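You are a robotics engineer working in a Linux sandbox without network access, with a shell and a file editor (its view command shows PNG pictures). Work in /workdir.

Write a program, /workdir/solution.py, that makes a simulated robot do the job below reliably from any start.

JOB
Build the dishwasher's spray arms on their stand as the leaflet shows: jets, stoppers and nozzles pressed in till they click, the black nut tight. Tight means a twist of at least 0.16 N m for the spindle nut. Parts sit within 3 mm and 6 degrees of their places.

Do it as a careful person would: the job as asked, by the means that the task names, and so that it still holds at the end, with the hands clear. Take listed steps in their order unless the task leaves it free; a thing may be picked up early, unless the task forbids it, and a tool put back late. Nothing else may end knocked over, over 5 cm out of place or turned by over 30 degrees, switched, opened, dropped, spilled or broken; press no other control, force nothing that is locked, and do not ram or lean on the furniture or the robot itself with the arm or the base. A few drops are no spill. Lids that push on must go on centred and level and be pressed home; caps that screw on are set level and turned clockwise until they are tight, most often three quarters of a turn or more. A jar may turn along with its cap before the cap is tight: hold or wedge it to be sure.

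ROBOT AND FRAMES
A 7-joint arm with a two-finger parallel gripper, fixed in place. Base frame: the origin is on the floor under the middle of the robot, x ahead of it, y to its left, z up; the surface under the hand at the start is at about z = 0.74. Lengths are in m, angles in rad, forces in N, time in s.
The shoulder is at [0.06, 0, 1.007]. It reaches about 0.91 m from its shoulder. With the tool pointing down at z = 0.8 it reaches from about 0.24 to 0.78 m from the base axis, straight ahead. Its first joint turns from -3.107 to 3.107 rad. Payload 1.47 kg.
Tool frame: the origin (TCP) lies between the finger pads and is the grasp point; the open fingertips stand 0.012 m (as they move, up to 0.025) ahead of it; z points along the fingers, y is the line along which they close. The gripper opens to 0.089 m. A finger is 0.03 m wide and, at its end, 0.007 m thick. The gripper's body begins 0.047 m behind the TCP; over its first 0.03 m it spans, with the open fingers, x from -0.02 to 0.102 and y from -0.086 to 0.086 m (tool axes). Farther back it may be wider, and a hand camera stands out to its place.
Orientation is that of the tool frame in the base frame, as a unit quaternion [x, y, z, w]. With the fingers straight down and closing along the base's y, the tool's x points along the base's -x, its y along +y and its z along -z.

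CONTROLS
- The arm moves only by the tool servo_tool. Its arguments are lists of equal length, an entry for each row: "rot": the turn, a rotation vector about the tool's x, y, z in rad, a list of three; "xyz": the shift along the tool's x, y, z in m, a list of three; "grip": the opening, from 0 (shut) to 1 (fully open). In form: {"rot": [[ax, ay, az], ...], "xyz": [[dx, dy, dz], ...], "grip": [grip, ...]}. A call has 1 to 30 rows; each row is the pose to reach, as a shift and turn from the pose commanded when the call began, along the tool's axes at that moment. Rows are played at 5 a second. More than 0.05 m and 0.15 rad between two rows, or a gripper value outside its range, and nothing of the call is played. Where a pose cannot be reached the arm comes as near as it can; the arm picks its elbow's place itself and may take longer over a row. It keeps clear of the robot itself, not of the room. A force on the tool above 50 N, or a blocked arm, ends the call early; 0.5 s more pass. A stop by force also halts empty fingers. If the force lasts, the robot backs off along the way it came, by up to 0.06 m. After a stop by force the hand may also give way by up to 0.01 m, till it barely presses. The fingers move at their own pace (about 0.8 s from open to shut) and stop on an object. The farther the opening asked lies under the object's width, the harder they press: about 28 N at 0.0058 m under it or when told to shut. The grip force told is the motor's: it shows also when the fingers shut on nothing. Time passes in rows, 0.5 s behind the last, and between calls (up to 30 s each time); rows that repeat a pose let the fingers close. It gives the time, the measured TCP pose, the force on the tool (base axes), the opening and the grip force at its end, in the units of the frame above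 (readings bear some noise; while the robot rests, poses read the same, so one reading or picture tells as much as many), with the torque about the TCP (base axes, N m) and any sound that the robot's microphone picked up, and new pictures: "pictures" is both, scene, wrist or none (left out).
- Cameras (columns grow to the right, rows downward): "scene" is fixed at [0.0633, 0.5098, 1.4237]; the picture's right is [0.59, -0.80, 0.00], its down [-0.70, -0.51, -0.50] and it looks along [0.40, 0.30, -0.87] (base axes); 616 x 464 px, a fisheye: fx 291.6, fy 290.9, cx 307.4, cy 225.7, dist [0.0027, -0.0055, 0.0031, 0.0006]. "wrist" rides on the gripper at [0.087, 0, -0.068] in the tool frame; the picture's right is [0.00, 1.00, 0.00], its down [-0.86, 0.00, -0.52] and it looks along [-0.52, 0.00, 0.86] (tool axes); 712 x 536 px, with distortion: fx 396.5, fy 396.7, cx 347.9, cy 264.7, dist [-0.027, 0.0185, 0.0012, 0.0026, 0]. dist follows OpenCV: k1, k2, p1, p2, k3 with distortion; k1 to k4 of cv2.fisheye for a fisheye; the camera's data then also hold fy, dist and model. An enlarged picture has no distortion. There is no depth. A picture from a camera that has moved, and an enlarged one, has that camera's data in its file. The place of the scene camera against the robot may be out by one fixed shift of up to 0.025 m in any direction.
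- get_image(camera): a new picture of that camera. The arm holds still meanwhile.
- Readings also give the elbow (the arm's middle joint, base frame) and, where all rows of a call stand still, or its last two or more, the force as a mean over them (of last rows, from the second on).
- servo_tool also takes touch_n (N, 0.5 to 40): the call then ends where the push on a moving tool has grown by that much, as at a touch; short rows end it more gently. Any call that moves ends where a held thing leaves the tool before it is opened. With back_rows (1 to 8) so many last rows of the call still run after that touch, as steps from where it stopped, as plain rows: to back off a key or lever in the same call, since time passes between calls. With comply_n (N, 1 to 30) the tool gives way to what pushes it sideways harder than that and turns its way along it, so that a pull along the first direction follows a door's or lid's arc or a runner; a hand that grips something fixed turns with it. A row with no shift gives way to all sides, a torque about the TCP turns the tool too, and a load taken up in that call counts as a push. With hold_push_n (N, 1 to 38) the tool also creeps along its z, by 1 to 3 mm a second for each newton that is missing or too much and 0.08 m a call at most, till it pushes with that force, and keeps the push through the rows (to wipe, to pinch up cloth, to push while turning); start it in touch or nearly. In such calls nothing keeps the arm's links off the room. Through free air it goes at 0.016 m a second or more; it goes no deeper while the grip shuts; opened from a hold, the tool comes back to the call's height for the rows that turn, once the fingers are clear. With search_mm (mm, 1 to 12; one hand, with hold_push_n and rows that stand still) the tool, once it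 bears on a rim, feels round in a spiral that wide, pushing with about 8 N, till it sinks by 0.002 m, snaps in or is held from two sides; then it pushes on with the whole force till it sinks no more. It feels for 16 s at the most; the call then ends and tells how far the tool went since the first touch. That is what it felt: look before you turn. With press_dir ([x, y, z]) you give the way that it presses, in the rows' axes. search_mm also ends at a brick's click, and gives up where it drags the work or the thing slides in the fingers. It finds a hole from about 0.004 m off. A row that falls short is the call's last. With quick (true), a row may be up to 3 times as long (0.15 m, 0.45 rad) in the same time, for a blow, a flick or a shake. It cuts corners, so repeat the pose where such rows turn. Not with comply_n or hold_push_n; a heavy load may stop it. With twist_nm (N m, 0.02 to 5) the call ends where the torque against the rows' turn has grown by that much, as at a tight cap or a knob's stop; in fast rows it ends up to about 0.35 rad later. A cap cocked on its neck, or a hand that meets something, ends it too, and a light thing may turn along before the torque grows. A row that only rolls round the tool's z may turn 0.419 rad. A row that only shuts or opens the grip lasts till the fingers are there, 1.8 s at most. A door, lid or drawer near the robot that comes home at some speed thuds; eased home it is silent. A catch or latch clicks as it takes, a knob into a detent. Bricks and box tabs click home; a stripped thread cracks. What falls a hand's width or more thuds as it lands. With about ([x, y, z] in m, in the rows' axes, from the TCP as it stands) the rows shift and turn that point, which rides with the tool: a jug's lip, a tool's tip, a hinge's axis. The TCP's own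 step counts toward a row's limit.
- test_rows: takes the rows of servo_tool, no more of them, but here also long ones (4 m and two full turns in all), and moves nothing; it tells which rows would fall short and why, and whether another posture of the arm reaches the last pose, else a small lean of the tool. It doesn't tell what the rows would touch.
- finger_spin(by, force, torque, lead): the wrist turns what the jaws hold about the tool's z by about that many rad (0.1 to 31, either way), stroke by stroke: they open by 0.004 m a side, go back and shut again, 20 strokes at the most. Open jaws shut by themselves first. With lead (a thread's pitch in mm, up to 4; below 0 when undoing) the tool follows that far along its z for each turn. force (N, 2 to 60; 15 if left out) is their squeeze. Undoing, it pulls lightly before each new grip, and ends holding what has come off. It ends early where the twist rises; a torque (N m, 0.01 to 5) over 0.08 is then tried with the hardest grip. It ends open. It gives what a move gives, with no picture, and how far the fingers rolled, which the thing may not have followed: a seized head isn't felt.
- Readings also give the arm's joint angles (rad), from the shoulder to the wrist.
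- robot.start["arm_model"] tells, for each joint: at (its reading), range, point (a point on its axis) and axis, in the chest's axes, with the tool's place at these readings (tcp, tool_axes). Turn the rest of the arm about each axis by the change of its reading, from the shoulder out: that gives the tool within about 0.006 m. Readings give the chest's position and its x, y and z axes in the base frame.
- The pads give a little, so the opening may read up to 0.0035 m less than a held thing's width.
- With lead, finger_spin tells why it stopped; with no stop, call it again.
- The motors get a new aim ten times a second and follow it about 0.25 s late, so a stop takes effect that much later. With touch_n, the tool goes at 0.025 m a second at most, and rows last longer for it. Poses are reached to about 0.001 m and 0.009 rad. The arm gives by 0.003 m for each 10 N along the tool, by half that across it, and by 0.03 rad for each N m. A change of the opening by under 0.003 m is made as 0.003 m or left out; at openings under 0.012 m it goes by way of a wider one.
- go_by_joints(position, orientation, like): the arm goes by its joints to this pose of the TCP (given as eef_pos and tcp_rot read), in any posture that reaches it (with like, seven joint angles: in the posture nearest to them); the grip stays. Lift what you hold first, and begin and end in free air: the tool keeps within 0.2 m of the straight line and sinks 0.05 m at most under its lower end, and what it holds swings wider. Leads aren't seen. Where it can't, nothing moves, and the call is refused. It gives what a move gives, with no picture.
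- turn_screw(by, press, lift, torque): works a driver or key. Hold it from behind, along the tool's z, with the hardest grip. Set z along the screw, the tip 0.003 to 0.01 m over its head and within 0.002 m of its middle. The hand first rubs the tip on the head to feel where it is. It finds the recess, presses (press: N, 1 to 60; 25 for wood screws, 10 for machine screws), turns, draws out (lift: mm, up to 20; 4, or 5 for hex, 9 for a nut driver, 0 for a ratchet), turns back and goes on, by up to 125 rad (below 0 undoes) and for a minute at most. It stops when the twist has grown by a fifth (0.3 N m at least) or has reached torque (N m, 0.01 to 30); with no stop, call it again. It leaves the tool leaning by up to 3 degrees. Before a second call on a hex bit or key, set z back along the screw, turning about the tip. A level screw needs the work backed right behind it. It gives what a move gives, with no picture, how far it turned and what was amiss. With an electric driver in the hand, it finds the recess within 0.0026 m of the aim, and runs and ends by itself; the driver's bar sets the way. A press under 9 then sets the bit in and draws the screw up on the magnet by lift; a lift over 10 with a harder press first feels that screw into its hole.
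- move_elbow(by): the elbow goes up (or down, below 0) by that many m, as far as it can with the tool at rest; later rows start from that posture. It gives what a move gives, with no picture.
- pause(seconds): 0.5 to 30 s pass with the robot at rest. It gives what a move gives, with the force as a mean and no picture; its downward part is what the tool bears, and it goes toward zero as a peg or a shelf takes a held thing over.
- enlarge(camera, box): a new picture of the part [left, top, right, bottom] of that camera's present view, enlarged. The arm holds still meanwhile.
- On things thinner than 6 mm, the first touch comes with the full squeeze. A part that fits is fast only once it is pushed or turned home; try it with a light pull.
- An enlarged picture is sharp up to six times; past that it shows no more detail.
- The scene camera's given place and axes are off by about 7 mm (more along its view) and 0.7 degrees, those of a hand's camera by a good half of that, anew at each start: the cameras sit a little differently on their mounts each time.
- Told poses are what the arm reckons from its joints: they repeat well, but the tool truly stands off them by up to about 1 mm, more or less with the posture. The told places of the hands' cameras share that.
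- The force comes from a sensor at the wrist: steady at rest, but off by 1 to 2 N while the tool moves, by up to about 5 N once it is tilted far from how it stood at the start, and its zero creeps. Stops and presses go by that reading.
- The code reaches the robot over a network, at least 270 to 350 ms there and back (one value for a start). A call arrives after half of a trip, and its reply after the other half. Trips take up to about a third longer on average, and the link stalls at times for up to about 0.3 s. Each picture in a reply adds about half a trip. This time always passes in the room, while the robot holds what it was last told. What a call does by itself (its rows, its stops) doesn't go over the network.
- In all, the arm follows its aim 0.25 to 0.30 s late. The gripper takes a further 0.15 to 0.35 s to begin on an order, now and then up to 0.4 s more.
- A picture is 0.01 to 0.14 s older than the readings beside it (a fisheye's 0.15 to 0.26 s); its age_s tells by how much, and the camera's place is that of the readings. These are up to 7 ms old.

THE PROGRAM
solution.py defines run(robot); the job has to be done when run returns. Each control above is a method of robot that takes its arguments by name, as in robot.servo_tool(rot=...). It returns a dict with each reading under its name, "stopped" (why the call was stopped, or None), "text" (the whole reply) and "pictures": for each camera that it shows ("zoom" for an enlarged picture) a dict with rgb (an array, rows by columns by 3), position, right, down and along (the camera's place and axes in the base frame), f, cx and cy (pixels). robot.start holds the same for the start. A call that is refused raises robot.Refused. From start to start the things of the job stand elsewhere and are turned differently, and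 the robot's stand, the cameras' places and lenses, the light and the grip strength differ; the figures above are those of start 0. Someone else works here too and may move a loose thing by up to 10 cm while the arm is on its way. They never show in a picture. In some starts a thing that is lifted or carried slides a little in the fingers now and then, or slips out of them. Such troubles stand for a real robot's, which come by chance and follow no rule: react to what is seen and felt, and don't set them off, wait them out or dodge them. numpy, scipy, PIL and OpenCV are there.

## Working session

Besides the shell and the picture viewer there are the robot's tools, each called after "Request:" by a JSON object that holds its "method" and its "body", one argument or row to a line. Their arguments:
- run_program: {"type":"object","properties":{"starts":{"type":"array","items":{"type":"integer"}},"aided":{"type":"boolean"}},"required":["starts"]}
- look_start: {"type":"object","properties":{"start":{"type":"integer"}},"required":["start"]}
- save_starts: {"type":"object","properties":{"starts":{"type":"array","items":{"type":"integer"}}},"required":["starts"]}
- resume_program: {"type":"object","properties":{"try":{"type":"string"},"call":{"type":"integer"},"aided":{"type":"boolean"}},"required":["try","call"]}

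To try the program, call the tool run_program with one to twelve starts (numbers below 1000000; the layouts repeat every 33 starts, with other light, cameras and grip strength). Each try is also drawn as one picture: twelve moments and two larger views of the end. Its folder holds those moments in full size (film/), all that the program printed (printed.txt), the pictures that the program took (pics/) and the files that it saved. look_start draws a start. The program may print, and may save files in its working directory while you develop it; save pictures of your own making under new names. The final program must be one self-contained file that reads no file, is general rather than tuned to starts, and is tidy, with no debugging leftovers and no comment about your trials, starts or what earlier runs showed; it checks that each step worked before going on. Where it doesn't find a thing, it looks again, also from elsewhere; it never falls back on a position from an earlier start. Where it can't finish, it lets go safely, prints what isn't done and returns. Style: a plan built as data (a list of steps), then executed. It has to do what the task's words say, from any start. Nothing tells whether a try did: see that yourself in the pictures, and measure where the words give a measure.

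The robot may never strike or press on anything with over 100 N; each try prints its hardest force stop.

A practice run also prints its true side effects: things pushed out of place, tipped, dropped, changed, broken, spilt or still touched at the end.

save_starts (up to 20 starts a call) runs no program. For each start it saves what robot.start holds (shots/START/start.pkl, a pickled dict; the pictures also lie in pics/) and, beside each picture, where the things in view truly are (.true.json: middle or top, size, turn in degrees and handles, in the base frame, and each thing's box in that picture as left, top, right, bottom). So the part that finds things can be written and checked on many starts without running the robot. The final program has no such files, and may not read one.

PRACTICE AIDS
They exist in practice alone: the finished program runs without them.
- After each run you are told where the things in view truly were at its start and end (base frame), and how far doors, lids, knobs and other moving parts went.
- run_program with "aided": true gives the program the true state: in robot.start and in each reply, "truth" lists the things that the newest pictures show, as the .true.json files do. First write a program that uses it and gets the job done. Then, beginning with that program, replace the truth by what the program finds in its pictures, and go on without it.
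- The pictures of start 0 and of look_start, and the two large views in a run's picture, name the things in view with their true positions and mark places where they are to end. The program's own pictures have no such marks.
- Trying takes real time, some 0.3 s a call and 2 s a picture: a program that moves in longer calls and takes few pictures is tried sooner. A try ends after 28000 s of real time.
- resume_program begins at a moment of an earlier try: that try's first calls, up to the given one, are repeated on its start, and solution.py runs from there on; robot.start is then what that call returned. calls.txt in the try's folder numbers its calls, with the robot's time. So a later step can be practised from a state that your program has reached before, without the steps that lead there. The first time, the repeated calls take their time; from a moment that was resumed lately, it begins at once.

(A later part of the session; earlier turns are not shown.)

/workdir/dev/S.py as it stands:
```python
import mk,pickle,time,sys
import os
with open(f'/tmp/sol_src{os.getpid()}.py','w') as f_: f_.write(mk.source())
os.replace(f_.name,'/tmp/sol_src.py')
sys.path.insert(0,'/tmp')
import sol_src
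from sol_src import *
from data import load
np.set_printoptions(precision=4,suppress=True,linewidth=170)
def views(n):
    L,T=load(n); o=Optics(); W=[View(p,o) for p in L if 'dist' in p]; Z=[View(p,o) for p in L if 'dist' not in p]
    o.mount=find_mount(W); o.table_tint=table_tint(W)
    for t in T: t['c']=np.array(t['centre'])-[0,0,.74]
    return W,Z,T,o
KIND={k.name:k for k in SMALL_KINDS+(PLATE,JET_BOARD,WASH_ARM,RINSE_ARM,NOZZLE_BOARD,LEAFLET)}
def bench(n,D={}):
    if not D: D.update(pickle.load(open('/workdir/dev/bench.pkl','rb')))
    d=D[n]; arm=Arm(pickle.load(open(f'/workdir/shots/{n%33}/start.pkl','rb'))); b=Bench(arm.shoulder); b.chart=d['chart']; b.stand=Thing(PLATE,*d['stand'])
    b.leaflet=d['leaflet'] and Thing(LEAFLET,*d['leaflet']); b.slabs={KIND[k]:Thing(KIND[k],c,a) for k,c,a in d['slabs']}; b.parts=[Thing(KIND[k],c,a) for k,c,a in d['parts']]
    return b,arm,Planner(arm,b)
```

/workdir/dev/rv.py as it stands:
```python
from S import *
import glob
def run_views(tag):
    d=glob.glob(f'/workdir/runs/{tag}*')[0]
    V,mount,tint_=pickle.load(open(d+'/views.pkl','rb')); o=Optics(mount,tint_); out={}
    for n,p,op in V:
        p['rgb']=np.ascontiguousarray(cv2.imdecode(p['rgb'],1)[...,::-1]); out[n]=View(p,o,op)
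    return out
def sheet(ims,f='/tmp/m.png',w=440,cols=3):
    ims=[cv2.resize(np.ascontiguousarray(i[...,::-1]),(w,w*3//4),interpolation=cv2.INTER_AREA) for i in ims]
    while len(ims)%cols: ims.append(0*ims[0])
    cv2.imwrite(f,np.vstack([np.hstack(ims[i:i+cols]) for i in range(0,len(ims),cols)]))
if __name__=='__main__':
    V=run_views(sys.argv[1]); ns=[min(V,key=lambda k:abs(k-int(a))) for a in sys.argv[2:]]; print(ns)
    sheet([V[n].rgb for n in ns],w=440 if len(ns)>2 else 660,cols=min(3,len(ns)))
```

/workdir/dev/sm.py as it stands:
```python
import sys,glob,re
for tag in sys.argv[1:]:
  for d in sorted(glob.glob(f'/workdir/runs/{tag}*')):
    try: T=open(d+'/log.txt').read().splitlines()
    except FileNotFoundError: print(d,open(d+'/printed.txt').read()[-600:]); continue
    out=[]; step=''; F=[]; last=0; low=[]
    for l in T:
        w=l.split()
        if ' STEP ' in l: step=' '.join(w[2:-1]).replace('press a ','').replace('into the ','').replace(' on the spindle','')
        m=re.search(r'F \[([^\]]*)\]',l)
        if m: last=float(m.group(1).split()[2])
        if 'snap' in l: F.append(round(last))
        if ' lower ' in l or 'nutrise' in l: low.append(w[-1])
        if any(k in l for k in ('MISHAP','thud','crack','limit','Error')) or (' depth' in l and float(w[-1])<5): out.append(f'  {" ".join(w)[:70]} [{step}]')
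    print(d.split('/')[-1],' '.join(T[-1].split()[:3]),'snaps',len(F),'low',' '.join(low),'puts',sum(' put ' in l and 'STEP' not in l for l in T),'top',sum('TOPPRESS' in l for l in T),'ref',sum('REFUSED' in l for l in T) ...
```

Request:
{"method": "run_program", "body": {
  "starts": [94,96,97,98,88,89,99,100,101,102,103,104]
}}

```text
start 94: the program ran to its end; ended at 1552 s after 756 calls; force stops 0; side effects: none; picture: runs/044_start94/film.png
truly, at the start (base frame, m): bearing ring middle [0.656, 0.085, 0.744], turned 11.0 degrees; wash arm middle [0.537, 0.34, 0.749], turned 137.0 degrees; spacer middle [0.412, 0.161, 0.753], turned 5.0 degrees; rinse arm middle [0.26, 0.297, 0.748], turned -64.0 degrees; bearing ring middle [0.572, 0.183, 0.744], turned -139.0 degrees; wash jet middle [0.347, 0.632, 0.748], turned 2.0 degrees; wash jet middle [0.328, 0.453, 0.749], turned 9.0 degrees; wash jet middle [0.115, 0.412, 0.748], turned 148.0 degrees; wash jet middle [0.386, 0.386, 0.748], turned -39.0 degrees; wash jet middle [0.315, 0.566, 0.748], turned -85.0 degrees; wash jet middle [0.514, 0.455, 0.748], turned -158.0 degrees; flush stopper middle [0.289, 0.521, 0.748], turned 58.0 degrees; flush stopper middle [0.047, 0.535, 0.748], turned -95.0 degrees; rinse nozzle middle [0.393, 0.103, 0.747], turned -43.0 degrees; rinse nozzle middle [0.623, 0.166, 0.747], turned -85.0 degrees; rinse nozzle middle [0.536, -0.039, 0.747], turned -161.0 degrees
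truly, at the end (base frame, m): bearing ring middle [0.382, 0.311, 0.843], turned 47.0 degrees; wash arm middle [0.381, 0.311, 0.788], turned -45.0 degrees; spacer middle [0.382, 0.311, 0.81], turned 25.0 degrees; rinse arm middle [0.382, 0.311, 0.831], turned -135.0 degrees; wash jet middle [0.473, 0.219, 0.801], turned -82.0 degrees; wash jet middle [0.346, 0.346, 0.801], turned -10.0 degrees; wash jet middle [0.318, 0.374, 0.801], turned 92.0 degrees; wash jet middle [0.445, 0.247, 0.801], turned -83.0 degrees; wash jet middle [0.417, 0.276, 0.801], turned -89.0 degrees; wash jet middle [0.289, 0.403, 0.801], turned 157.0 degrees; flush stopper middle [0.261, 0.431, 0.801], turned -170.0 degrees; flush stopper middle [0.502, 0.191, 0.801], turned -107.0 degrees; rinse nozzle middle [0.338, 0.267, 0.843], turned 135.0 degrees; rinse nozzle middle [0.425, 0.355, 0.842], turned 135.0 degrees; rinse nozzle middle [0.468, 0.398, 0.842], turned 138.0 degrees; rinse nozzle middle [0.296, 0.224, 0.842], turned -46.0 degrees
press a jet into the wash arm at -0.090 m: the fingers missed the jet
The spray arms are built.

start 96: the program ran to its end; ended at 1598 s after 823 calls; force stops 0; side effects: none; picture: runs/044_start96/film.png
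truly, at the start (base frame, m): bearing ring middle [0.695, -0.013, 0.744], turned -24.0 degrees; wash arm middle [0.496, 0.406, 0.749], turned -47.0 degrees; spacer middle [0.524, 0.145, 0.753], turned 126.0 degrees; rinse arm middle [0.411, 0.13, 0.748], turned 131.0 degrees; bearing ring middle [0.647, 0.227, 0.744], turned 119.0 degrees; wash jet middle [0.357, 0.27, 0.748], turned 75.0 degrees; wash jet middle [0.303, 0.348, 0.748], turned -56.0 degrees; wash jet middle [0.437, 0.567, 0.748], turned -129.0 degrees; wash jet middle [0.42, 0.223, 0.748], turned -172.0 degrees; wash jet middle [0.257, 0.367, 0.748], turned -98.0 degrees; wash jet middle [0.166, 0.579, 0.748], turned 0.0 degrees; flush stopper middle [0.346, 0.699, 0.748], turned 115.0 degrees; flush stopper middle [0.078, 0.462, 0.748], turned -172.0 degrees; rinse nozzle middle [0.47, 0.189, 0.747], turned -73.0 degrees; rinse nozzle middle [0.815, 0.234, 0.747], turned -159.0 degrees; rinse nozzle middle [0.536, 0.015, 0.747], turned -73.0 degrees
truly, at the end (base frame, m): wash arm middle [0.452, 0.311, 0.788], turned 135.0 degrees; spacer middle [0.453, 0.311, 0.81], turned 145.0 degrees; rinse arm middle [0.452, 0.311, 0.831], turned 45.0 degrees; bearing ring middle [0.452, 0.311, 0.843], turned 149.0 degrees; wash jet middle [0.488, 0.276, 0.801], turned -101.0 degrees; wash jet middle [0.388, 0.374, 0.801], turned 179.0 degrees; wash jet middle [0.544, 0.219, 0.801], turned -135.0 degrees; wash jet middle [0.417, 0.346, 0.801], turned 175.0 degrees; wash jet middle [0.516, 0.247, 0.801], turned -105.0 degrees; wash jet middle [0.36, 0.403, 0.801], turned -175.0 degrees; flush stopper middle [0.573, 0.191, 0.801], turned -102.0 degrees; flush stopper middle [0.332, 0.431, 0.801], turned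 -168.0 degrees; rinse nozzle middle [0.408, 0.267, 0.842], turned -46.0 degrees; rinse nozzle middle [0.539, 0.397, 0.842], turned 58.0 degrees; rinse nozzle middle [0.496, 0.355, 0.842], turned 136.0 degrees; rinse nozzle middle [0.366, 0.225, 0.842], turned -52.0 degrees
put the bearing ring on the spindle: the part slipped out of the fingers
press a nozzle into the rinse arm at +0.122 m: the part slipped out of the fingers
press a nozzle into the rinse arm at +0.122 m: the part slipped out of the fingers
The spray arms are built.

start 97: the program ran to its end; ended at 411 s after 225 calls; force stops 1, the hardest at 50 N; side effects: none; picture: runs/044_start97/film.png
truly, at the start (base frame, m): bearing ring middle [0.356, 0.111, 0.744], turned -63.0 degrees; wash arm middle [0.472, 0.381, 0.749], turned -45.0 degrees; spacer middle [0.537, 0.403, 0.753], turned -3.0 degrees; rinse arm middle [0.393, 0.182, 0.748], turned -52.0 degrees; bearing ring middle [0.642, -0.074, 0.744], turned 34.0 degrees; wash jet middle [0.355, 0.34, 0.756], turned -77.0 degrees; wash jet middle [0.257, 0.305, 0.749], turned 178.0 degrees; wash jet middle [0.236, 0.27, 0.749], turned -26.0 degrees; wash jet middle [0.204, 0.357, 0.748], turned -24.0 degrees; wash jet middle [0.324, 0.571, 0.748], turned -16.0 degrees; wash jet middle [0.121, 0.533, 0.748], turned 68.0 degrees; flush stopper middle [0.265, 0.211, 0.748], turned -117.0 degrees; flush stopper middle [0.475, 0.295, 0.748], turned 30.0 degrees; rinse nozzle middle [0.513, -0.06, 0.747], turned 179.0 degrees; rinse nozzle middle [0.594, 0.196, 0.747], turned 6.0 degrees; rinse nozzle middle [0.322, 0.155, 0.747], turned -110.0 degrees
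truly, at the end (base frame, m): bearing ring middle [0.417, 0.275, 0.774], turned -44.0 degrees; wash arm middle [0.417, 0.276, 0.801], turned 131.0 degrees; spacer middle [0.537, 0.403, 0.753], turned -3.0 degrees; rinse arm middle [0.393, 0.182, 0.748], turned -52.0 degrees; bearing ring middle [0.642, -0.074, 0.744], turned 34.0 degrees; wash jet middle [0.483, 0.482, 0.749], turned 59.0 degrees; wash jet middle [0.257, 0.305, 0.749], turned 178.0 degrees; wash jet middle [0.236, 0.27, 0.749], turned -26.0 degrees; wash jet middle [0.204, 0.357, 0.748], turned -24.0 degrees; wash jet middle [0.324, 0.571, 0.748], turned -16.0 degrees; wash jet middle [0.121, 0.533, 0.748], turned 68.0 degrees; flush stopper middle [0.265, 0.211, 0.748], turned -117.0 degrees; flush stopper middle [0.475, 0.295, 0.748], turned 30.0 degrees; rinse nozzle middle [0.513, -0.06, 0.747], turned 179.0 degrees; rinse nozzle middle [0.594, 0.196, 0.747], turned 6.0 degrees; rinse nozzle middle [0.322, 0.155, 0.747], turned -110.0 degrees
put the wash arm on the spindle: stopped in row 5: the force on the tool passed its limit at 50 N (the readings are from after the stop); the commanded pose is now the measured one
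put the wash arm on the spindle: the part slipped out of the fingers
put the wash arm on the spindle: no wash arm is to be seen
put the wash arm on the spindle: no wash arm is to be seen
put the wash arm on the spindle: no wash arm is to be seen
Not done: put the wash arm on the spindle; press a jet into the wash arm at -0.050 m; press a jet into the wash arm at +0.050 m; press a jet into the wash arm at -0.090 m; press a jet into the wash arm at +0.090 m; press a jet into the wash arm at -0.130 m; press a jet into the wash arm at +0.130 m; press a stopper into the wash arm at -0.170 m; press a stopper into the wash arm at +0.170 m; put the spacer on the spindle; clear the stand; put the rinse arm on the spindle; put the bearing ring on the spindle; put the spindle nut on the spindle; tighten the nut; press a nozzle into the rinse arm at -0.062 m; press a nozzle into the rinse arm at +0.062 m; press a nozzle into the rinse arm at -0.122 m; press a nozzle into the rinse arm at +0.122 m; leave the rinse arm crosswise

start 98: the program ran to its end; ended at 1641 s after 817 calls; force stops 0; side effects: none; picture: runs/044_start98/film.png
truly, at the start (base frame, m): bearing ring middle [0.53, -0.049, 0.744], turned 172.0 degrees; wash arm middle [0.47, 0.361, 0.749], turned 130.0 degrees; spacer middle [0.832, 0.171, 0.753], turned 117.0 degrees; rinse arm middle [0.202, 0.277, 0.748], turned -47.0 degrees; bearing ring middle [0.414, 0.157, 0.744], turned 171.0 degrees; wash jet middle [0.225, 0.458, 0.748], turned -107.0 degrees; wash jet middle [0.306, 0.342, 0.756], turned 24.0 degrees; wash jet middle [0.164, 0.642, 0.748], turned -30.0 degrees; wash jet middle [0.212, 0.361, 0.748], turned -24.0 degrees; wash jet middle [0.055, 0.438, 0.748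], turned 67.0 degrees; flush stopper middle [0.334, 0.376, 0.756], turned -2.0 degrees; flush stopper middle [0.359, 0.226, 0.748], turned 151.0 degrees; rinse nozzle middle [0.386, 0.103, 0.747], turned -55.0 degrees; rinse nozzle middle [0.452, 0.053, 0.747], turned 148.0 degrees; rinse nozzle middle [0.781, 0.11, 0.747], turned -60.0 degrees; rinse nozzle middle [0.691, 0.043, 0.747], turned 34.0 degrees
truly, at the end (base frame, m): bearing ring middle [0.381, 0.311, 0.843], turned -138.0 degrees; wash arm middle [0.381, 0.311, 0.788], turned -45.0 degrees; spacer middle [0.382, 0.311, 0.81], turned 170.0 degrees; rinse arm middle [0.381, 0.311, 0.831], turned -135.0 degrees; wash jet middle [0.289, 0.403, 0.801], turned -179.0 degrees; wash jet middle [0.474, 0.219, 0.801], turned -131.0 degrees; wash jet middle [0.445, 0.247, 0.801], turned -91.0 degrees; wash jet middle [0.318, 0.374, 0.801], turned -170.0 degrees; wash jet middle [0.346, 0.346, 0.801], turned 178.0 degrees; wash jet middle [0.417, 0.276, 0.801], turned -89.0 degrees; flush stopper middle [0.502, 0.191, 0.801], turned -106.0 degrees; flush stopper middle [0.261, 0.431, 0.801], turned 174.0 degrees; rinse nozzle middle [0.337, 0.267, 0.842], turned 135.0 degrees; rinse nozzle middle [0.425, 0.354, 0.843], turned 136.0 degrees; rinse nozzle middle [0.468, 0.396, 0.842], turned 99.0 degrees; rinse nozzle middle [0.294, 0.225, 0.843], turned -48.0 degrees
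The spray arms are built.

start 88: the program ran to its end; ended at 952 s after 544 calls; force stops 0; side effects: wa jet0 on the floor; picture: runs/044_start88/film.png
truly, at the start (base frame, m): bearing ring middle [0.466, 0.17, 0.744], turned 179.0 degrees; wash arm middle [0.521, 0.447, 0.749], turned -30.0 degrees; spacer middle [0.605, -0.019, 0.753], turned -67.0 degrees; rinse arm middle [0.29, 0.28, 0.748], turned -37.0 degrees; bearing ring middle [0.638, 0.231, 0.744], turned -166.0 degrees; wash jet middle [0.274, 0.767, 0.748], turned 57.0 degrees; wash jet middle [0.081, 0.51, 0.749], turned 147.0 degrees; wash jet middle [0.228, 0.446, 0.748], turned 111.0 degrees; wash jet middle [0.274, 0.522, 0.748], turned -103.0 degrees; wash jet middle [0.143, 0.67, 0.748], turned -21.0 degrees; wash jet middle [0.314, 0.424, 0.756], turned -65.0 degrees; flush stopper middle [0.401, 0.628, 0.748], turned -157.0 degrees; flush stopper middle [0.127, 0.419, 0.748], turned 160.0 degrees; rinse nozzle middle [0.748, 0.413, 0.747], turned -141.0 degrees; rinse nozzle middle [0.56, 0.23, 0.755], turned 144.0 degrees; rinse nozzle middle [0.363, 0.373, 0.755], turned -62.0 degrees
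truly, at the end (base frame, m): wash arm middle [0.418, 0.347, 0.788], turned 135.0 degrees; spacer middle [0.605, -0.019, 0.753], turned -67.0 degrees; rinse arm middle [0.29, 0.28, 0.748], turned -37.0 degrees; bearing ring middle [0.638, 0.231, 0.744], turned -166.0 degrees; wash jet middle [0.43, -0.301, 0.009], turned 172.0 degrees; wash jet middle [0.354, 0.41, 0.801], turned 104.0 degrees; wash jet middle [0.453, 0.311, 0.801], turned -95.0 degrees; wash jet middle [0.326, 0.439, 0.801], turned -146.0 degrees; wash jet middle [0.481, 0.283, 0.801], turned -106.0 degrees; wash jet middle [0.382, 0.382, 0.801], turned 150.0 degrees; flush stopper middle [0.401, 0.628, 0.748], turned -157.0 degrees; flush stopper middle [0.127, 0.419, 0.748], turned 160.0 degrees; rinse nozzle middle [0.748, 0.413, 0.747], turned -141.0 degrees; rinse nozzle middle [0.601, 0.297, 0.747], turned -61.0 degrees; rinse nozzle middle [0.261, 0.38, 0.747], turned -28.0 degrees; rinse nozzle middle [0.438, 0.238, 0.747], turned -63.0 degrees
press a jet into the wash arm at +0.130 m: the part slipped out of the fingers
press a jet into the wash arm at +0.130 m: no jet is to be seen
press a jet into the wash arm at +0.130 m: no jet is to be seen
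press a jet into the wash arm at +0.130 m: no jet is to be seen
press a jet into the wash arm at +0.130 m: no jet is to be seen
Not done: press a jet into the wash arm at +0.130 m; press a stopper into the wash arm at -0.170 m; press a stopper into the wash arm at +0.170 m; put the spacer on the spindle; clear the stand; put the rinse arm on the spindle; put the bearing ring on the spindle; put the spindle nut on the spindle; tighten the nut; press a nozzle into the rinse arm at -0.062 m; press a nozzle into the rinse arm at +0.062 m; press a nozzle into the rinse arm at -0.122 m; press a nozzle into the rinse arm at +0.122 m; leave the rinse arm crosswise

start 89: the program ran to its end; ended at 1787 s after 934 calls; force stops 0; side effects: none; picture: runs/044_start89/film.png
truly, at the start (base frame, m): bearing ring middle [0.7, 0.485, 0.744], turned -165.0 degrees; wash arm middle [0.406, 0.454, 0.749], turned 131.0 degrees; spacer middle [0.613, 0.452, 0.753], turned -171.0 degrees; rinse arm middle [0.233, 0.287, 0.748], turned -45.0 degrees; bearing ring middle [0.411, 0.054, 0.744], turned 69.0 degrees; wash jet middle [0.114, 0.471, 0.748], turned -111.0 degrees; wash jet middle [0.14, 0.441, 0.749], turned 165.0 degrees; wash jet middle [0.355, 0.37, 0.756], turned 72.0 degrees; wash jet middle [0.073, 0.413, 0.748], turned -161.0 degrees; wash jet middle [0.266, 0.664, 0.748], turned 26.0 degrees; wash jet middle [0.354, 0.616, 0.748], turned 158.0 degrees; flush stopper middle [0.254, 0.401, 0.756], turned 25.0 degrees; rinse nozzle middle [0.222, 0.233, 0.747], turned 169.0 degrees; rinse nozzle middle [0.548, 0.213, 0.747], turned 39.0 degrees; rinse nozzle middle [0.669, 0.245, 0.747], turned -69.0 degrees; rinse nozzle middle [0.601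, 0.204, 0.747], turned -161.0 degrees
truly, at the end (base frame, m): bearing ring middle [0.311, 0.382, 0.843], turned -142.0 degrees; wash arm middle [0.311, 0.382, 0.788], turned 135.0 degrees; spacer middle [0.311, 0.382, 0.81], turned 178.0 degrees; rinse arm middle [0.311, 0.382, 0.831], turned -134.0 degrees; wash jet middle [0.219, 0.474, 0.801], turned -141.0 degrees; wash jet middle [0.374, 0.318, 0.801], turned -46.0 degrees; wash jet middle [0.346, 0.346, 0.801], turned 176.0 degrees; wash jet middle [0.275, 0.417, 0.801], turned -169.0 degrees; wash jet middle [0.247, 0.445, 0.801], turned -163.0 degrees; wash jet middle [0.403, 0.29, 0.801], turned -63.0 degrees; flush stopper middle [0.431, 0.261, 0.801], turned -79.0 degrees; flush stopper middle [0.191, 0.502, 0.801], turned -146.0 degrees; rinse nozzle middle [0.226, 0.293, 0.843], turned -9.0 degrees; rinse nozzle middle [0.268, 0.337, 0.843], turned -43.0 degrees; rinse nozzle middle [0.354, 0.426, 0.842], turned -42.0 degrees; rinse nozzle middle [0.395, 0.47, 0.842], turned -80.0 degrees
put the spacer on the spindle: the part slipped out of the fingers
The spray arms are built.

start 99: the program ran to its end; ended at 1759 s after 901 calls; force stops 0; side effects: none; picture: runs/044_start99/film.png
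truly, at the start (base frame, m): bearing ring middle [0.57, 0.134, 0.744], turned 30.0 degrees; wash arm middle [0.553, 0.374, 0.749], turned 138.0 degrees; spacer middle [0.778, 0.053, 0.753], turned -165.0 degrees; rinse arm middle [0.358, 0.278, 0.748], turned -39.0 degrees; bearing ring middle [0.676, -0.085, 0.744], turned -159.0 degrees; wash jet middle [0.363, 0.656, 0.749], turned 111.0 degrees; wash jet middle [0.424, 0.636, 0.748], turned 148.0 degrees; wash jet middle [0.481, 0.358, 0.748], turned 26.0 degrees; wash jet middle [0.121, 0.415, 0.748], turned 146.0 degrees; wash jet middle [0.4, 0.37, 0.756], turned -100.0 degrees; wash jet middle [0.419, 0.544, 0.748], turned 75.0 degrees; flush stopper middle [0.208, 0.682, 0.748], turned -154.0 degrees; flush stopper middle [0.383, 0.452, 0.748], turned -178.0 degrees; rinse nozzle middle [0.721, -0.045, 0.747], turned 98.0 degrees; rinse nozzle middle [0.424, 0.099, 0.747], turned -21.0 degrees; rinse nozzle middle [0.73, 0.212, 0.747], turned -33.0 degrees
truly, at the end (base frame, m): wash arm middle [0.452, 0.311, 0.788], turned -45.0 degrees; rinse arm middle [0.452, 0.311, 0.831], turned -135.0 degrees; wash jet middle [0.544, 0.219, 0.801], turned 173.0 degrees; wash jet middle [0.36, 0.403, 0.801], turned 172.0 degrees; wash jet middle [0.516, 0.247, 0.801], turned -92.0 degrees; wash jet middle [0.389, 0.375, 0.801], turned -178.0 degrees; wash jet middle [0.417, 0.346, 0.801], turned 150.0 degrees; wash jet middle [0.488, 0.276, 0.801], turned -100.0 degrees; flush stopper middle [0.572, 0.191, 0.801], turned -125.0 degrees; flush stopper middle [0.332, 0.431, 0.801], turned -162.0 degrees; rinse nozzle middle [0.539, 0.397, 0.842], turned 35.0 degrees; rinse nozzle middle [0.408, 0.267, 0.842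], turned 19.0 degrees; rinse nozzle middle [0.496, 0.355, 0.842], turned 128.0 degrees; rinse nozzle middle [0.366, 0.225, 0.843], turned -46.0 degrees; spindle nut middle [0.452, 0.311, 0.859], turned 26.0 degrees; jet board middle [0.247, 0.53, 0.747], turned -45.0 degrees
put the wash arm on the spindle: the part slipped out of the fingers
press a nozzle into the rinse arm at -0.062 m: the part slipped out of the fingers
press a nozzle into the rinse arm at +0.122 m: the part slipped out of the fingers
The spray arms are built.

start 100: the program ran to its end; ended at 1695 s after 855 calls; force stops 0; side effects: none; picture: runs/044_start100/film.png
truly, at the start (base frame, m): bearing ring middle [0.459, -0.397, 0.744], turned 88.0 degrees; wash arm middle [0.702, 0.05, 0.749], turned -86.0 degrees; spacer middle [0.642, -0.271, 0.753], turned 99.0 degrees; rinse arm middle [0.478, 0.034, 0.748], turned -88.0 degrees; bearing ring middle [0.527, -0.16, 0.744], turned 145.0 degrees; wash jet middle [0.53, 0.043, 0.748], turned 160.0 degrees; wash jet middle [0.618, 0.068, 0.756], turned -38.0 degrees; wash jet middle [0.532, 0.216, 0.748], turned 49.0 degrees; wash jet middle [0.837, 0.24, 0.748], turned -29.0 degrees; wash jet middle [0.558, 0.406, 0.748], turned 13.0 degrees; wash jet middle [0.813, 0.311, 0.748], turned -32.0 degrees; flush stopper middle [0.646, 0.395, 0.748], turned 162.0 degrees; flush stopper middle [0.443, 0.375, 0.748], turned 3.0 degrees; rinse nozzle middle [0.622, -0.004, 0.755], turned -47.0 degrees; rinse nozzle middle [0.538, -0.227, 0.747], turned -158.0 degrees; rinse nozzle middle [0.668, -0.386, 0.747], turned -38.0 degrees
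truly, at the end (base frame, m): wash arm middle [0.59, 0.0, 0.788], turned -90.0 degrees; rinse arm middle [0.59, 0.0, 0.831], turned 179.0 degrees; wash jet middle [0.589, -0.09, 0.801], turned -158.0 degrees; wash jet middle [0.59, 0.05, 0.801], turned 167.0 degrees; wash jet middle [0.59, -0.05, 0.801], turned -155.0 degrees; wash jet middle [0.59, 0.13, 0.801], turned 120.0 degrees; wash jet middle [0.59, 0.09, 0.801], turned 144.0 degrees; wash jet middle [0.589, -0.13, 0.801], turned -172.0 degrees; flush stopper middle [0.589, -0.17, 0.801], turned -122.0 degrees; flush stopper middle [0.59, 0.17, 0.801], turned 158.0 degrees; rinse nozzle middle [0.527, 0.0, 0.842], turned 82.0 degrees; rinse nozzle middle [0.467, 0.001, 0.843], turned -55.0 degrees; rinse nozzle middle [0.711, -0.002, 0.842], turned 107.0 degrees; rinse nozzle middle [0.651, -0.001, 0.842], turned -100.0 degrees; spindle nut middle [0.59, 0.0, 0.859], turned -172.0 degrees; nozzle board middle [0.535, -0.3, 0.747], turned -90.0 degrees
The spray arms are built.

start 101: the program ran to its end; ended at 1594 s after 827 calls; force stops 0; side effects: none; picture: runs/044_start101/film.png
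truly, at the start (base frame, m): bearing ring middle [0.657, 0.22, 0.744], turned -59.0 degrees; wash arm middle [0.394, 0.445, 0.749], turned -46.0 degrees; spacer middle [0.401, 0.224, 0.753], turned -81.0 degrees; rinse arm middle [0.227, 0.303, 0.748], turned -44.0 degrees; bearing ring middle [0.716, 0.319, 0.744], turned -98.0 degrees; wash jet middle [0.269, 0.651, 0.748], turned -65.0 degrees; wash jet middle [0.242, 0.619, 0.748], turned 151.0 degrees; wash jet middle [0.349, 0.449, 0.748], turned -151.0 degrees; wash jet middle [0.209, 0.552, 0.752], turned 59.0 degrees; wash jet middle [0.15, 0.738, 0.748], turned 88.0 degrees; flush stopper middle [0.243, 0.406, 0.756], turned 146.0 degrees; rinse nozzle middle [0.381, 0.305, 0.755], turned -130.0 degrees; rinse nozzle middle [0.581, 0.201, 0.747], turned -31.0 degrees; rinse nozzle middle [0.198, 0.263, 0.747], turned -63.0 degrees; rinse nozzle middle [0.329, 0.165, 0.747], turned -67.0 degrees; spindle nut middle [0.571, 0.012, 0.75], turned 62.0 degrees
truly, at the end (base frame, m): wash arm middle [0.311, 0.382, 0.788], turned 135.0 degrees; rinse arm middle [0.311, 0.382, 0.831], turned -135.0 degrees; wash jet middle [0.219, 0.473, 0.801], turned -154.0 degrees; wash jet middle [0.374, 0.318, 0.801], turned -103.0 degrees; wash jet middle [0.275, 0.417, 0.801], turned 93.0 degrees; wash jet middle [0.247, 0.445, 0.801], turned -83.0 degrees; wash jet middle [0.403, 0.29, 0.801], turned -66.0 degrees; wash jet middle [0.346, 0.346, 0.801], turned -174.0 degrees; flush stopper middle [0.431, 0.261, 0.801], turned -90.0 degrees; flush stopper middle [0.19, 0.502, 0.801], turned 178.0 degrees; rinse nozzle middle [0.354, 0.425, 0.842], turned -8.0 degrees; rinse nozzle middle [0.224, 0.295, 0.842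], turned -48.0 degrees; rinse nozzle middle [0.397, 0.468, 0.842], turned -11.0 degrees; rinse nozzle middle [0.267, 0.338, 0.843], turned -43.0 degrees; spindle nut middle [0.311, 0.382, 0.859], turned 126.0 degrees; leaflet middle [0.553, 0.544, 0.873], turned -45.0 degrees
The spray arms are built.

start 102: the program ran to its end; ended at 1430 s after 718 calls; force stops 0; side effects: none; picture: runs/044_start102/film.png
truly, at the start (base frame, m): bearing ring middle [0.622, 0.317, 0.744], turned -79.0 degrees; wash arm middle [0.326, 0.52, 0.749], turned -52.0 degrees; spacer middle [0.609, 0.432, 0.753], turned 161.0 degrees; rinse arm middle [0.199, 0.336, 0.748], turned -43.0 degrees; bearing ring middle [0.584, 0.217, 0.744], turned 9.0 degrees; wash jet middle [0.134, 0.468, 0.749], turned -164.0 degrees; wash jet middle [0.338, 0.626, 0.748], turned 86.0 degrees; wash jet middle [0.256, 0.696, 0.748], turned -143.0 degrees; wash jet middle [0.245, 0.495, 0.756], turned -106.0 degrees; rinse nozzle middle [0.433, 0.071, 0.747], turned -148.0 degrees; rinse nozzle middle [0.153, 0.291, 0.747], turned -142.0 degrees; rinse nozzle middle [0.48, 0.138, 0.747], turned 150.0 degrees; spindle nut middle [0.505, 0.282, 0.75], turned 151.0 degrees; nozzle board middle [0.414, 0.202, 0.747], turned -45.0 degrees
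truly, at the end (base frame, m): wash arm middle [0.24, 0.452, 0.788], turned -45.0 degrees; rinse arm middle [0.24, 0.452, 0.831], turned -134.0 degrees; wash jet middle [0.205, 0.488, 0.801], turned -98.0 degrees; wash jet middle [0.304, 0.389, 0.801], turned 22.0 degrees; wash jet middle [0.148, 0.544, 0.801], turned -50.0 degrees; wash jet middle [0.176, 0.516, 0.801], turned -146.0 degrees; wash jet middle [0.332, 0.36, 0.801], turned -40.0 degrees; wash jet middle [0.275, 0.417, 0.801], turned -141.0 degrees; flush stopper middle [0.36, 0.332, 0.801], turned -108.0 degrees; flush stopper middle [0.12, 0.573, 0.801], turned -135.0 degrees; rinse nozzle middle [0.324, 0.541, 0.842], turned -50.0 degrees; rinse nozzle middle [0.197, 0.408, 0.843], turned -46.0 degrees; rinse nozzle middle [0.283, 0.497, 0.843], turned -43.0 degrees; rinse nozzle middle [0.156, 0.364, 0.843], turned -44.0 degrees; spindle nut middle [0.24, 0.453, 0.859], turned -164.0 degrees; nozzle board middle [0.414, 0.202, 0.747], turned -45.0 degrees
The spray arms are built.

start 103: the program ran to its end; ended at 1571 s after 797 calls; force stops 0; side effects: none; picture: runs/044_start103/film.png
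truly, at the start (base frame, m): bearing ring middle [0.441, -0.02, 0.744], turned 90.0 degrees; wash arm middle [0.553, 0.325, 0.749], turned -55.0 degrees; spacer middle [0.803, 0.016, 0.753], turned 150.0 degrees; rinse arm middle [0.328, 0.15, 0.748], turned 134.0 degrees; bearing ring middle [0.803, 0.233, 0.744], turned -20.0 degrees; wash jet middle [0.185, 0.338, 0.748], turned 91.0 degrees; wash jet middle [0.234, 0.363, 0.749], turned 173.0 degrees; wash jet middle [0.127, 0.607, 0.748], turned 139.0 degrees; wash jet middle [0.311, 0.261, 0.748], turned -23.0 degrees; wash jet middle [0.029, 0.447, 0.748], turned -9.0 degrees; wash jet middle [0.381, 0.482, 0.748], turned 108.0 degrees; flush stopper middle [0.271, 0.681, 0.748], turned -122.0 degrees; flush stopper middle [0.344, 0.459, 0.748], turned 104.0 degrees; rinse nozzle middle [0.738, 0.108, 0.747], turned 100.0 degrees; rinse nozzle middle [0.57, -0.092, 0.747], turned 6.0 degrees; rinse nozzle middle [0.677, 0.116, 0.747], turned -7.0 degrees
truly, at the end (base frame, m): wash arm middle [0.417, 0.276, 0.788], turned 135.0 degrees; spacer middle [0.417, 0.276, 0.81], turned -173.0 degrees; rinse arm middle [0.417, 0.276, 0.831], turned 44.0 degrees; bearing ring middle [0.417, 0.276, 0.843], turned -2.0 degrees; wash jet middle [0.353, 0.339, 0.801], turned 168.0 degrees; wash jet middle [0.452, 0.24, 0.801], turned -64.0 degrees; wash jet middle [0.509, 0.184, 0.801], turned -109.0 degrees; wash jet middle [0.381, 0.311, 0.801], turned -93.0 degrees; wash jet middle [0.325, 0.367, 0.801], turned -174.0 degrees; wash jet middle [0.481, 0.212, 0.801], turned -179.0 degrees; flush stopper middle [0.537, 0.155, 0.801], turned -128.0 degrees; flush stopper middle [0.297, 0.396, 0.801], turned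 147.0 degrees; rinse nozzle middle [0.461, 0.319, 0.843], turned 134.0 degrees; rinse nozzle middle [0.33, 0.19, 0.842], turned -48.0 degrees; rinse nozzle middle [0.373, 0.232, 0.843], turned -48.0 degrees; rinse nozzle middle [0.504, 0.361, 0.842], turned 128.0 degrees
press a jet into the wash arm at -0.090 m: the jet isn't where it was
The spray arms are built.

start 104: the program ran to its end; ended at 1629 s after 820 calls; force stops 0; side effects: none; picture: runs/044_start104/film.png
truly, at the start (base frame, m): bearing ring middle [0.446, 0.12, 0.744], turned 123.0 degrees; wash arm middle [0.483, 0.377, 0.749], turned -65.0 degrees; spacer middle [0.74, 0.238, 0.753], turned -176.0 degrees; rinse arm middle [0.295, 0.182, 0.748], turned -50.0 degrees; bearing ring middle [0.653, 0.219, 0.744], turned -69.0 degrees; wash jet middle [0.264, 0.647, 0.748], turned 83.0 degrees; wash jet middle [0.265, 0.459, 0.756], turned 65.0 degrees; wash jet middle [0.145, 0.646, 0.749], turned -155.0 degrees; wash jet middle [0.296, 0.314, 0.748], turned 38.0 degrees; wash jet middle [0.087, 0.578, 0.748], turned 154.0 degrees; wash jet middle [0.162, 0.36, 0.748], turned 136.0 degrees; flush stopper middle [0.34, 0.57, 0.748], turned 117.0 degrees; flush stopper middle [0.316, 0.376, 0.756], turned -175.0 degrees; rinse nozzle middle [0.408, 0.154, 0.747], turned -73.0 degrees; rinse nozzle middle [0.417, 0.205, 0.747], turned -5.0 degrees; rinse nozzle middle [0.365, 0.214, 0.747], turned -100.0 degrees
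truly, at the end (base frame, m): wash arm middle [0.382, 0.311, 0.788], turned 135.0 degrees; spacer middle [0.382, 0.311, 0.81], turned -151.0 degrees; rinse arm middle [0.381, 0.311, 0.831], turned -136.0 degrees; bearing ring middle [0.381, 0.311, 0.843], turned -46.0 degrees; wash jet middle [0.318, 0.375, 0.801], turned -175.0 degrees; wash jet middle [0.473, 0.219, 0.801], turned -119.0 degrees; wash jet middle [0.29, 0.403, 0.801], turned 162.0 degrees; wash jet middle [0.346, 0.346, 0.801], turned 179.0 degrees; wash jet middle [0.445, 0.247, 0.801], turned -87.0 degrees; wash jet middle [0.417, 0.275, 0.801], turned -89.0 degrees; flush stopper middle [0.502, 0.19, 0.801], turned -107.0 degrees; flush stopper middle [0.262, 0.431, 0.801], turned -152.0 degrees; rinse nozzle middle [0.426, 0.354, 0.842], turned -48.0 degrees; rinse nozzle middle [0.294, 0.225, 0.843], turned -85.0 degrees; rinse nozzle middle [0.337, 0.268, 0.843], turned 143.0 degrees; rinse nozzle middle [0.469, 0.396, 0.842], turned 134.0 degrees
press a jet into the wash arm at +0.130 m: the jet catches on something
The spray arms are built.
```

```bash
cd /workdir/dev; python3 sm.py 044; awk '$1>=85 && $1<=175' ../runs/044_start97/log.txt | cut -c1-200
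```

```text
044_start100 855 END 1457s snaps 12 low -0.7 -0.5 -1.1 -0.4 0.0 -0.5 7.6 0.1 puts 8 top 2 ref 0
044_start101 827 END 1363s snaps 12 low -1.0 0.2 0.6 -0.5 0.6 0.1 8.3 0.7 puts 7 top 1 ref 0
044_start102 718 END 1265s snaps 12 low -1.6 -2.2 -0.4 -1.1 0.4 0.0 7.9 0.2 puts 3 top 0 ref 0
044_start103 797 END 1380s snaps 12 low -2.3 0.2 -0.4 -0.2 0.8 0.1 8.2 0.6 puts 5 top 2 ref 0
  167 MISHAP the jet isn't where it was [jet wash arm at -0.090 m]
044_start104 820 END 1414s snaps 12 low -2.4 -0.1 -0.7 -0.2 0.9 0.7 8.5 1.3 puts 5 top 2 ref 0
  332 MISHAP the jet catches on something [jet wash arm at +0.130 m]
044_start88 544 END 879s snaps 5 low -2.1 0.3 puts 5 top 0 ref 0
  375 servo_tool thud stopped in row 5: the held thing left the tool; th [jet wash arm at +0.130 m]
  375 MISHAP the part slipped out of the fingers [jet wash arm at +0.130 m]
  376 servo_tool thud [jet wash arm at +0.130 m]
  416 MISHAP no jet is to be seen [jet wash arm at +0.130 m]
  455 MISHAP no jet is to be seen [jet wash arm at +0.130 m]
  494 MISHAP no jet is to be seen [jet wash arm at +0.130 m]
  533 MISHAP no jet is to be seen [jet wash arm at +0.130 m]
044_start89 934 END 1561s snaps 12 low -1.9 -0.7 0.1 -0.5 0.0 -0.3 7.3 -0.3 puts 10 top 2 ref 0
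  534 servo_tool thud stopped in row 5: the held thing left the tool; th [put the spacer]
  534 MISHAP the part slipped out of the fingers [put the spacer]
044_start94 756 END 1360s snaps 12 low -1.8 -0.2 0.2 -0.4 0.3 0.2 7.7 0.6 puts 3 top 2 ref 0
  162 MISHAP the fingers missed the jet [jet wash arm at -0.090 m]
044_start96 823 END 1455s snaps 12 low -1.8 -0.5 -0.1 -0.3 0.9 0.1 8.2 0.7 puts 3 top 1 ref 0
  39 MISHAP the part slipped out of the fingers [put the bearing ring]
  711 MISHAP the part slipped out of the fingers [nozzle rinse arm at +0.122 m]
  741 servo_tool thud stopped in row 7: the held thing left the tool; th [nozzle rinse arm at +0.122 m]
  741 MISHAP the part slipped out of the fingers [nozzle rinse arm at +0.122 m]
044_start97 225 END 430s snaps 0 low -1.9 48.9 puts 1 top 0 ref 0
  95 servo_tool None stopped in row 5: the force on the tool passed its  [put the wash arm]
  95 MISHAP stopped in row 5: the force on the tool passed its limit at  [put the wash arm]
  96 MISHAP the part slipped out of the fingers [put the wash arm]
  136 MISHAP no wash arm is to be seen [put the wash arm]
  175 MISHAP no wash arm is to be seen [put the wash arm]
  214 MISHAP no wash arm is to be seen [put the wash arm]
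044_start98 817 END 1417s snaps 12 low -1.6 0.1 -0.5 0.2 0.3 -0.0 8.2 0.5 puts 7 top 2 ref 0
044_start99 901 END 1567s snaps 12 low -2.5 -0.9 0.1 -0.2 0.3 -0.1 7.9 0.3 puts 7 top 2 ref 0
  94 MISHAP the part slipped out of the fingers [put the wash arm]
  683 servo_tool thud stopped in row 5: the held thing left the tool; th [nozzle rinse arm at -0.062 m]
  683 MISHAP the part slipped out of the fingers [nozzle rinse arm at -0.062 m]
  828 servo_tool thud stopped in row 4: the held thing left the tool; th [nozzle rinse arm at +0.122 m]
  828 MISHAP the part slipped out of the fingers [nozzle rinse arm at +0.122 m]
90   held 6.6 [-40.    0.    8.1] [-0.2  0.3  0.3] [-0.044 -0.014  0.001]
92     mv [445.6 246.8 154.5] d [-0.3 -0.5  0.2] F [ 0.  -0.1 -0.3] T [-0.13 -0.08  0.  ] o 36.0 
93     mv [445.9 247.5 114.2] d [ 0.   0.  -1.5] F [ 2.4  2.1 -5. ] T [-0.04 -0.11 -0.1 ] o 36.0 touch
94     mv [445.8 247.5 114.2] d [-0.1  0.   0.5] F [ 0.8  0.5 -2.9] T [ 0.01 -0.04 -0.03] o 36.0 
94   lower 48.9
95    servo_tool None stopped in row 5: the force on the tool passed its limit at 50 N (the 
95 MISHAP stopped in row 5: the force on the tool passed its limit at 50 N (the readings are from after the stop); the commanded pose is now the measured one
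96    servo_tool None stopped in row 4: the held thing left the tool; the commanded pose is 
96 MISHAP the part slipped out of the fingers
108  survey ['jet board', 'rinse arm', 'nozzle board'] True 0 {'jet': 6, 'stopper': 2, 'nozzle': 4, 'spacer': 1, 'bearing ring': 2, 'spindle nut': 1}
118  survey ['jet board', 'rinse arm', 'nozzle board'] True 0 {'jet': 6, 'stopper': 2, 'nozzle': 4, 'spacer': 1, 'bearing ring': 1, 'spindle nut': 1}
136  survey ['jet board', 'rinse arm', 'nozzle board'] True 2 {'jet': 6, 'stopper': 2, 'nozzle': 4, 'spacer': 1, 'bearing ring': 3, 'spindle nut': 1}
136 MISHAP no wash arm is to be seen
147  survey ['jet board', 'rinse arm', 'nozzle board'] True 0 {'jet': 6, 'stopper': 2, 'nozzle': 4, 'spacer': 1, 'bearing ring': 1, 'spindle nut': 1}
157  survey ['jet board', 'rinse arm', 'nozzle board'] True 0 {'jet': 6, 'stopper': 2, 'nozzle': 4, 'spacer': 1, 'bearing ring': 1, 'spindle nut': 1}
175  survey ['jet board', 'rinse arm', 'nozzle board'] True 2 {'jet': 6, 'stopper': 2, 'nozzle': 4, 'spacer': 1, 'bearing ring': 3, 'spindle nut': 1}
175 MISHAP no wash arm is to be seen
```

```bash
cd /workdir/dev; export OMP_NUM_THREADS=1; awk '$1>=66 && $1<=90' ../runs/044_start97/log.txt | cut -c1-200; python3 rv.py 044_start97 77 78 82 90 98 102; sed -n 84,98p ../runs/044_start97/calls.txt | cut -c1-150
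```

```text
66     mv [416.9 275.3  82.1] d [0.1 0.4 0.1] F [0.5 0.3 0. ] T [0.   0.03 0.  ] o 31.7 
66   lower -1.9
70   rim 15.6 [417.5 275.4  39. ] [-0.5  0.5  0. ]
70 STEP clear the stand 123s
73 STEP put the wash arm on the spindle 129s
78   rim 6.6 [472.1 382.4  18. ] [-1.  -1.7  0. ]
78   refit wash arm [472.1 382.4   9. ] [-1.  -1.7  0. ] 0.0 []
79  grip wash arm [471.1 380.7   9. ] [-0.7   0.71  0.  ] ready True lean 0.0 roll 0.0 shift -0.04 op 0.046 easy w 36.0
80     mv [442.9 409.1  26.6] d [-0.   0.   0.5] F [ 0.  -0.3  0. ] T [-0.02  0.01  0.  ] o 46.1 
81     mv [442.8 409.   26.6] d [-0.1 -0.1  0.5] F [-0.3 -0.5  0.4] T [ 0.05 -0.06  0.02] o 36.0 
82     mv [442.7 409.5  85.7] d [-0.2  0.4 -0.4] F [-0.1 -0.3 -3.3] T [0.06 0.08 0.  ] o 36.0 
90   held 6.6 [-40.    0.    8.1] [-0.2  0.3  0.3] [-0.044 -0.014  0.001]
[78, 78, 78, 90, 100, 102]
84 147.5 s servo_tool
85 149.4 s servo_tool
86 151.2 s servo_tool
87 153.2 s servo_tool
88 155.2 s servo_tool
89 157.0 s servo_tool
90 157.3 s enlarge
91 158.6 s servo_tool
92 160.0 s servo_tool
93 163.2 s servo_tool
94 164.6 s servo_tool
95 166.2 s servo_tool
96 167.8 s servo_tool
97 168.8 s servo_tool
98 171.4 s go_by_joints
```

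View /tmp/m.png

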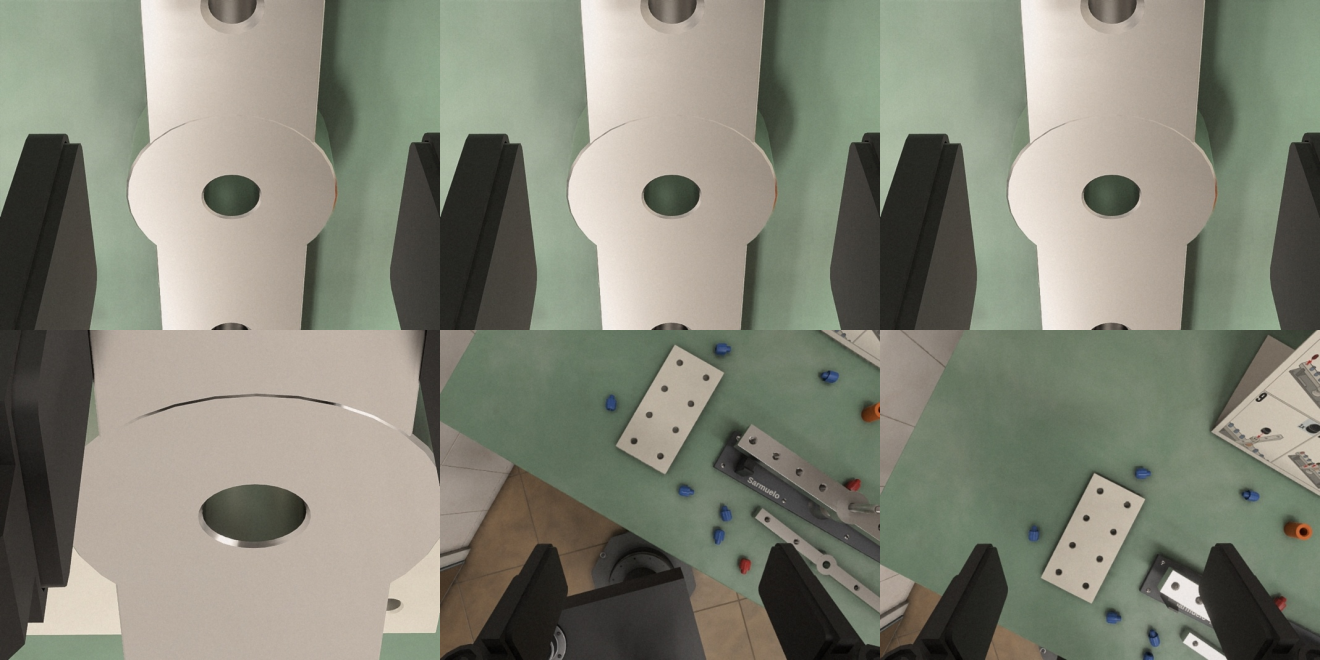

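```bash
cd /workdir/dev; export OMP_NUM_THREADS=1; awk '$1>=355 && $1<=390' ../runs/044_start88/log.txt | cut -c1-200; sed -n 368,379p ../runs/044_start88/calls.txt | cut -c1-150; for r in 044_start89:534 044_start96:39 044_start96:711 044_start96:741 044_start99:94 044_start99:683 044_start99:828; do t=${r%:*}; n=${r#*:}; echo "-- $r"; awk -v n=$n '$1>=n-12 && $1<=n+14' ../runs/$t/log.txt | grep -v refit | cut -c1-140 | tail -5; done
```

```text
355     mv [119.5 637.8  29.8] d [0.  0.  0.2] F [ 0.  -0.1  0.8] T [-0.04 -0.04 -0.02] o 23.9 touch
358  put jet [119.9 640.    8.2]
362   refit jet [119.7 637.4   8.2] [0.3 0.1 0. ] -0.03 [0.94]
365   refit jet [120.  637.5   8.2] [ 1.2 -1.   0. ] -0.01 [0.94]
366  grip jet [121.2 636.5   8.2] [-0.99  0.11  0.  ] ready True lean -0.14 roll 0.0 shift -0.015 op 0.027 easy w 17.0
367     mv [104.9 638.6  27.9] d [0.3 0.2 0. ] F [-0.1 -0.1  0.2] T [ 0.07 -0.08  0.02] o 27.2 
368     mv [104.7 638.2  27.9] d [ 0.1 -0.2  0. ] F [-0.2 -0.1  0.4] T [ 0.05 -0.1   0.01] o 16.7 
369     mv [104.4 638.1  87.9] d [-0.2 -0.3  0. ] F [-0.1 -0.3 -0.3] T [ 0.06 -0.07  0.01] o 16.7 
375    servo_tool thud stopped in row 5: the held thing left the tool; the commanded pose is 
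375 MISHAP the part slipped out of the fingers
376    servo_tool thud 
388  survey ['jet board', 'rinse arm', 'nozzle board'] True 0 {'jet': 0, 'stopper': 2, 'nozzle': 4, 'spacer': 1, 'bearing ring': 1, 'spindle nut': 1}
368 624.3 s servo_tool
369 627.5 s servo_tool
370 629.9 s servo_tool
371 632.7 s servo_tool
372 635.0 s servo_tool
373 637.2 s servo_tool
374 639.8 s servo_tool
375 641.5 s servo_tool
376 643.2 s servo_tool
377 645.7 s go_by_joints
378 648.2 s go_by_joints
379 650.2 s servo_tool
-- 044_start89:534
529     mv [611.7 451.8  26.7] d [0.2 0.1 0.1] F [0.  0.1 0. ] T [-0.04  0.03  0.01] o 25.6 
530     mv [611.8 451.8  87.1] d [0.3 0.1 0.5] F [-0.1  0.  -0.1] T [-0.01  0.02  0.01] o 25.6 
534    servo_tool thud stopped in row 5: the held thing left the tool; the commanded pose is 
534 MISHAP the part slipped out of the fingers
546  survey ['jet board', 'rinse arm', 'nozzle board'] True 0 {'jet': 0, 'stopper': 0, 'nozzle': 4, 'spacer': 1, 'bearing ring': 1, 'spindle
-- 044_start96:39
37     mv [646.9 226.2  25.9] d [-0.4 -0.1 -0.4] F [ 0.   0.1 -0.3] T [-0.04 -0.03  0.  ] o 41.9 
38     mv [647.  226.1  26.4] d [-0.3 -0.2  0.1] F [-0.1  0.  -0.2] T [-0.04 -0.05 -0.01] o 31.7 
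39    servo_tool None stopped in row 4: the held thing left the tool; the commanded pose is 
39 MISHAP the part slipped out of the fingers
51  survey ['jet board', 'wash arm', 'rinse arm', 'nozzle board'] True 0 {'jet': 6, 'stopper': 2, 'nozzle': 4, 'spacer': 1, 'bearing ring': 
-- 044_start96:711
708   fixposture [ 0.35  0.04 -0.41  0.03  0.53 -0.06 -0.34] [ 0.  -1.5  0.6]
711    servo_tool None stopped in row 2: the held thing left the tool; the commanded pose is 
711 MISHAP the part slipped out of the fingers
715   rinse -0.003
725  survey ['jet board', 'nozzle board'] True 0 {'jet': 0, 'stopper': 0, 'nozzle': 1, 'spacer': 0, 'bearing ring': 0, 'spindle nut': 0}
-- 044_start96:741
737     mv [682.8 190.1  27. ] d [ 0.2  0.2 -0.2] F [ 0.2 -0.1  0.2] T [-0.22 -0.09  0.02] o 14.1 
738     mv [682.  190.   86.9] d [-0.6  0.1 -0.3] F [ 0.2 -0.3 -0.1] T [-0.2  -0.09  0.  ] o 14.1 
741    servo_tool thud stopped in row 7: the held thing left the tool; the commanded pose is 
741 MISHAP the part slipped out of the fingers
746   rinse -0.003
-- 044_start99:94
92     mv [521.9 401.1  26.1] d [-0.3  0.2  0. ] F [-0.4 -0.6  0.3] T [ 0.02 -0.09 -0.01] o 36.0 
93     mv [521.8 400.7  86.2] d [-0.4 -0.2  0.1] F [ 0.1 -0.1 -2.3] T [0.06 0.03 0.  ] o 36.0 
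94    servo_tool None stopped in row 3: the held thing left the tool; the commanded pose is 
94 MISHAP the part slipped out of the fingers
106  survey ['jet board', 'wash arm', 'rinse arm', 'nozzle board'] True 0 {'jet': 6, 'stopper': 2, 'nozzle': 4, 'spacer': 1, 'bearing ring':
-- 044_start99:683
677     mv [439.1  93.8  27.6] d [0.1 0.2 0.4] F [0.  0.2 0. ] T [0.08 0.02 0.  ] o 13.9 
678     mv [439.1  93.5  87.1] d [ 0.1 -0.1 -0.1] F [-0.2  0.3 -0.4] T [ 0.07 -0.02 -0.02] o 13.9 
683    servo_tool thud stopped in row 5: the held thing left the tool; the commanded pose is 
683 MISHAP the part slipped out of the fingers
688   rinse -0.002
-- 044_start99:828
825     mv [718.8 -28.6  87.3] d [-0.  -0.4  0.1] F [0.4 0.2 0.1] T [0.05 0.02 0.01] o 13.9 
828    servo_tool thud stopped in row 4: the held thing left the tool; the commanded pose is 
828 MISHAP the part slipped out of the fingers
832   rinse -0.0
842  survey ['jet board', 'nozzle board'] True 0 {'jet': 0, 'stopper': 0, 'nozzle': 1, 'spacer': 0, 'bearing ring': 0, 'spindle nut': 0}
```

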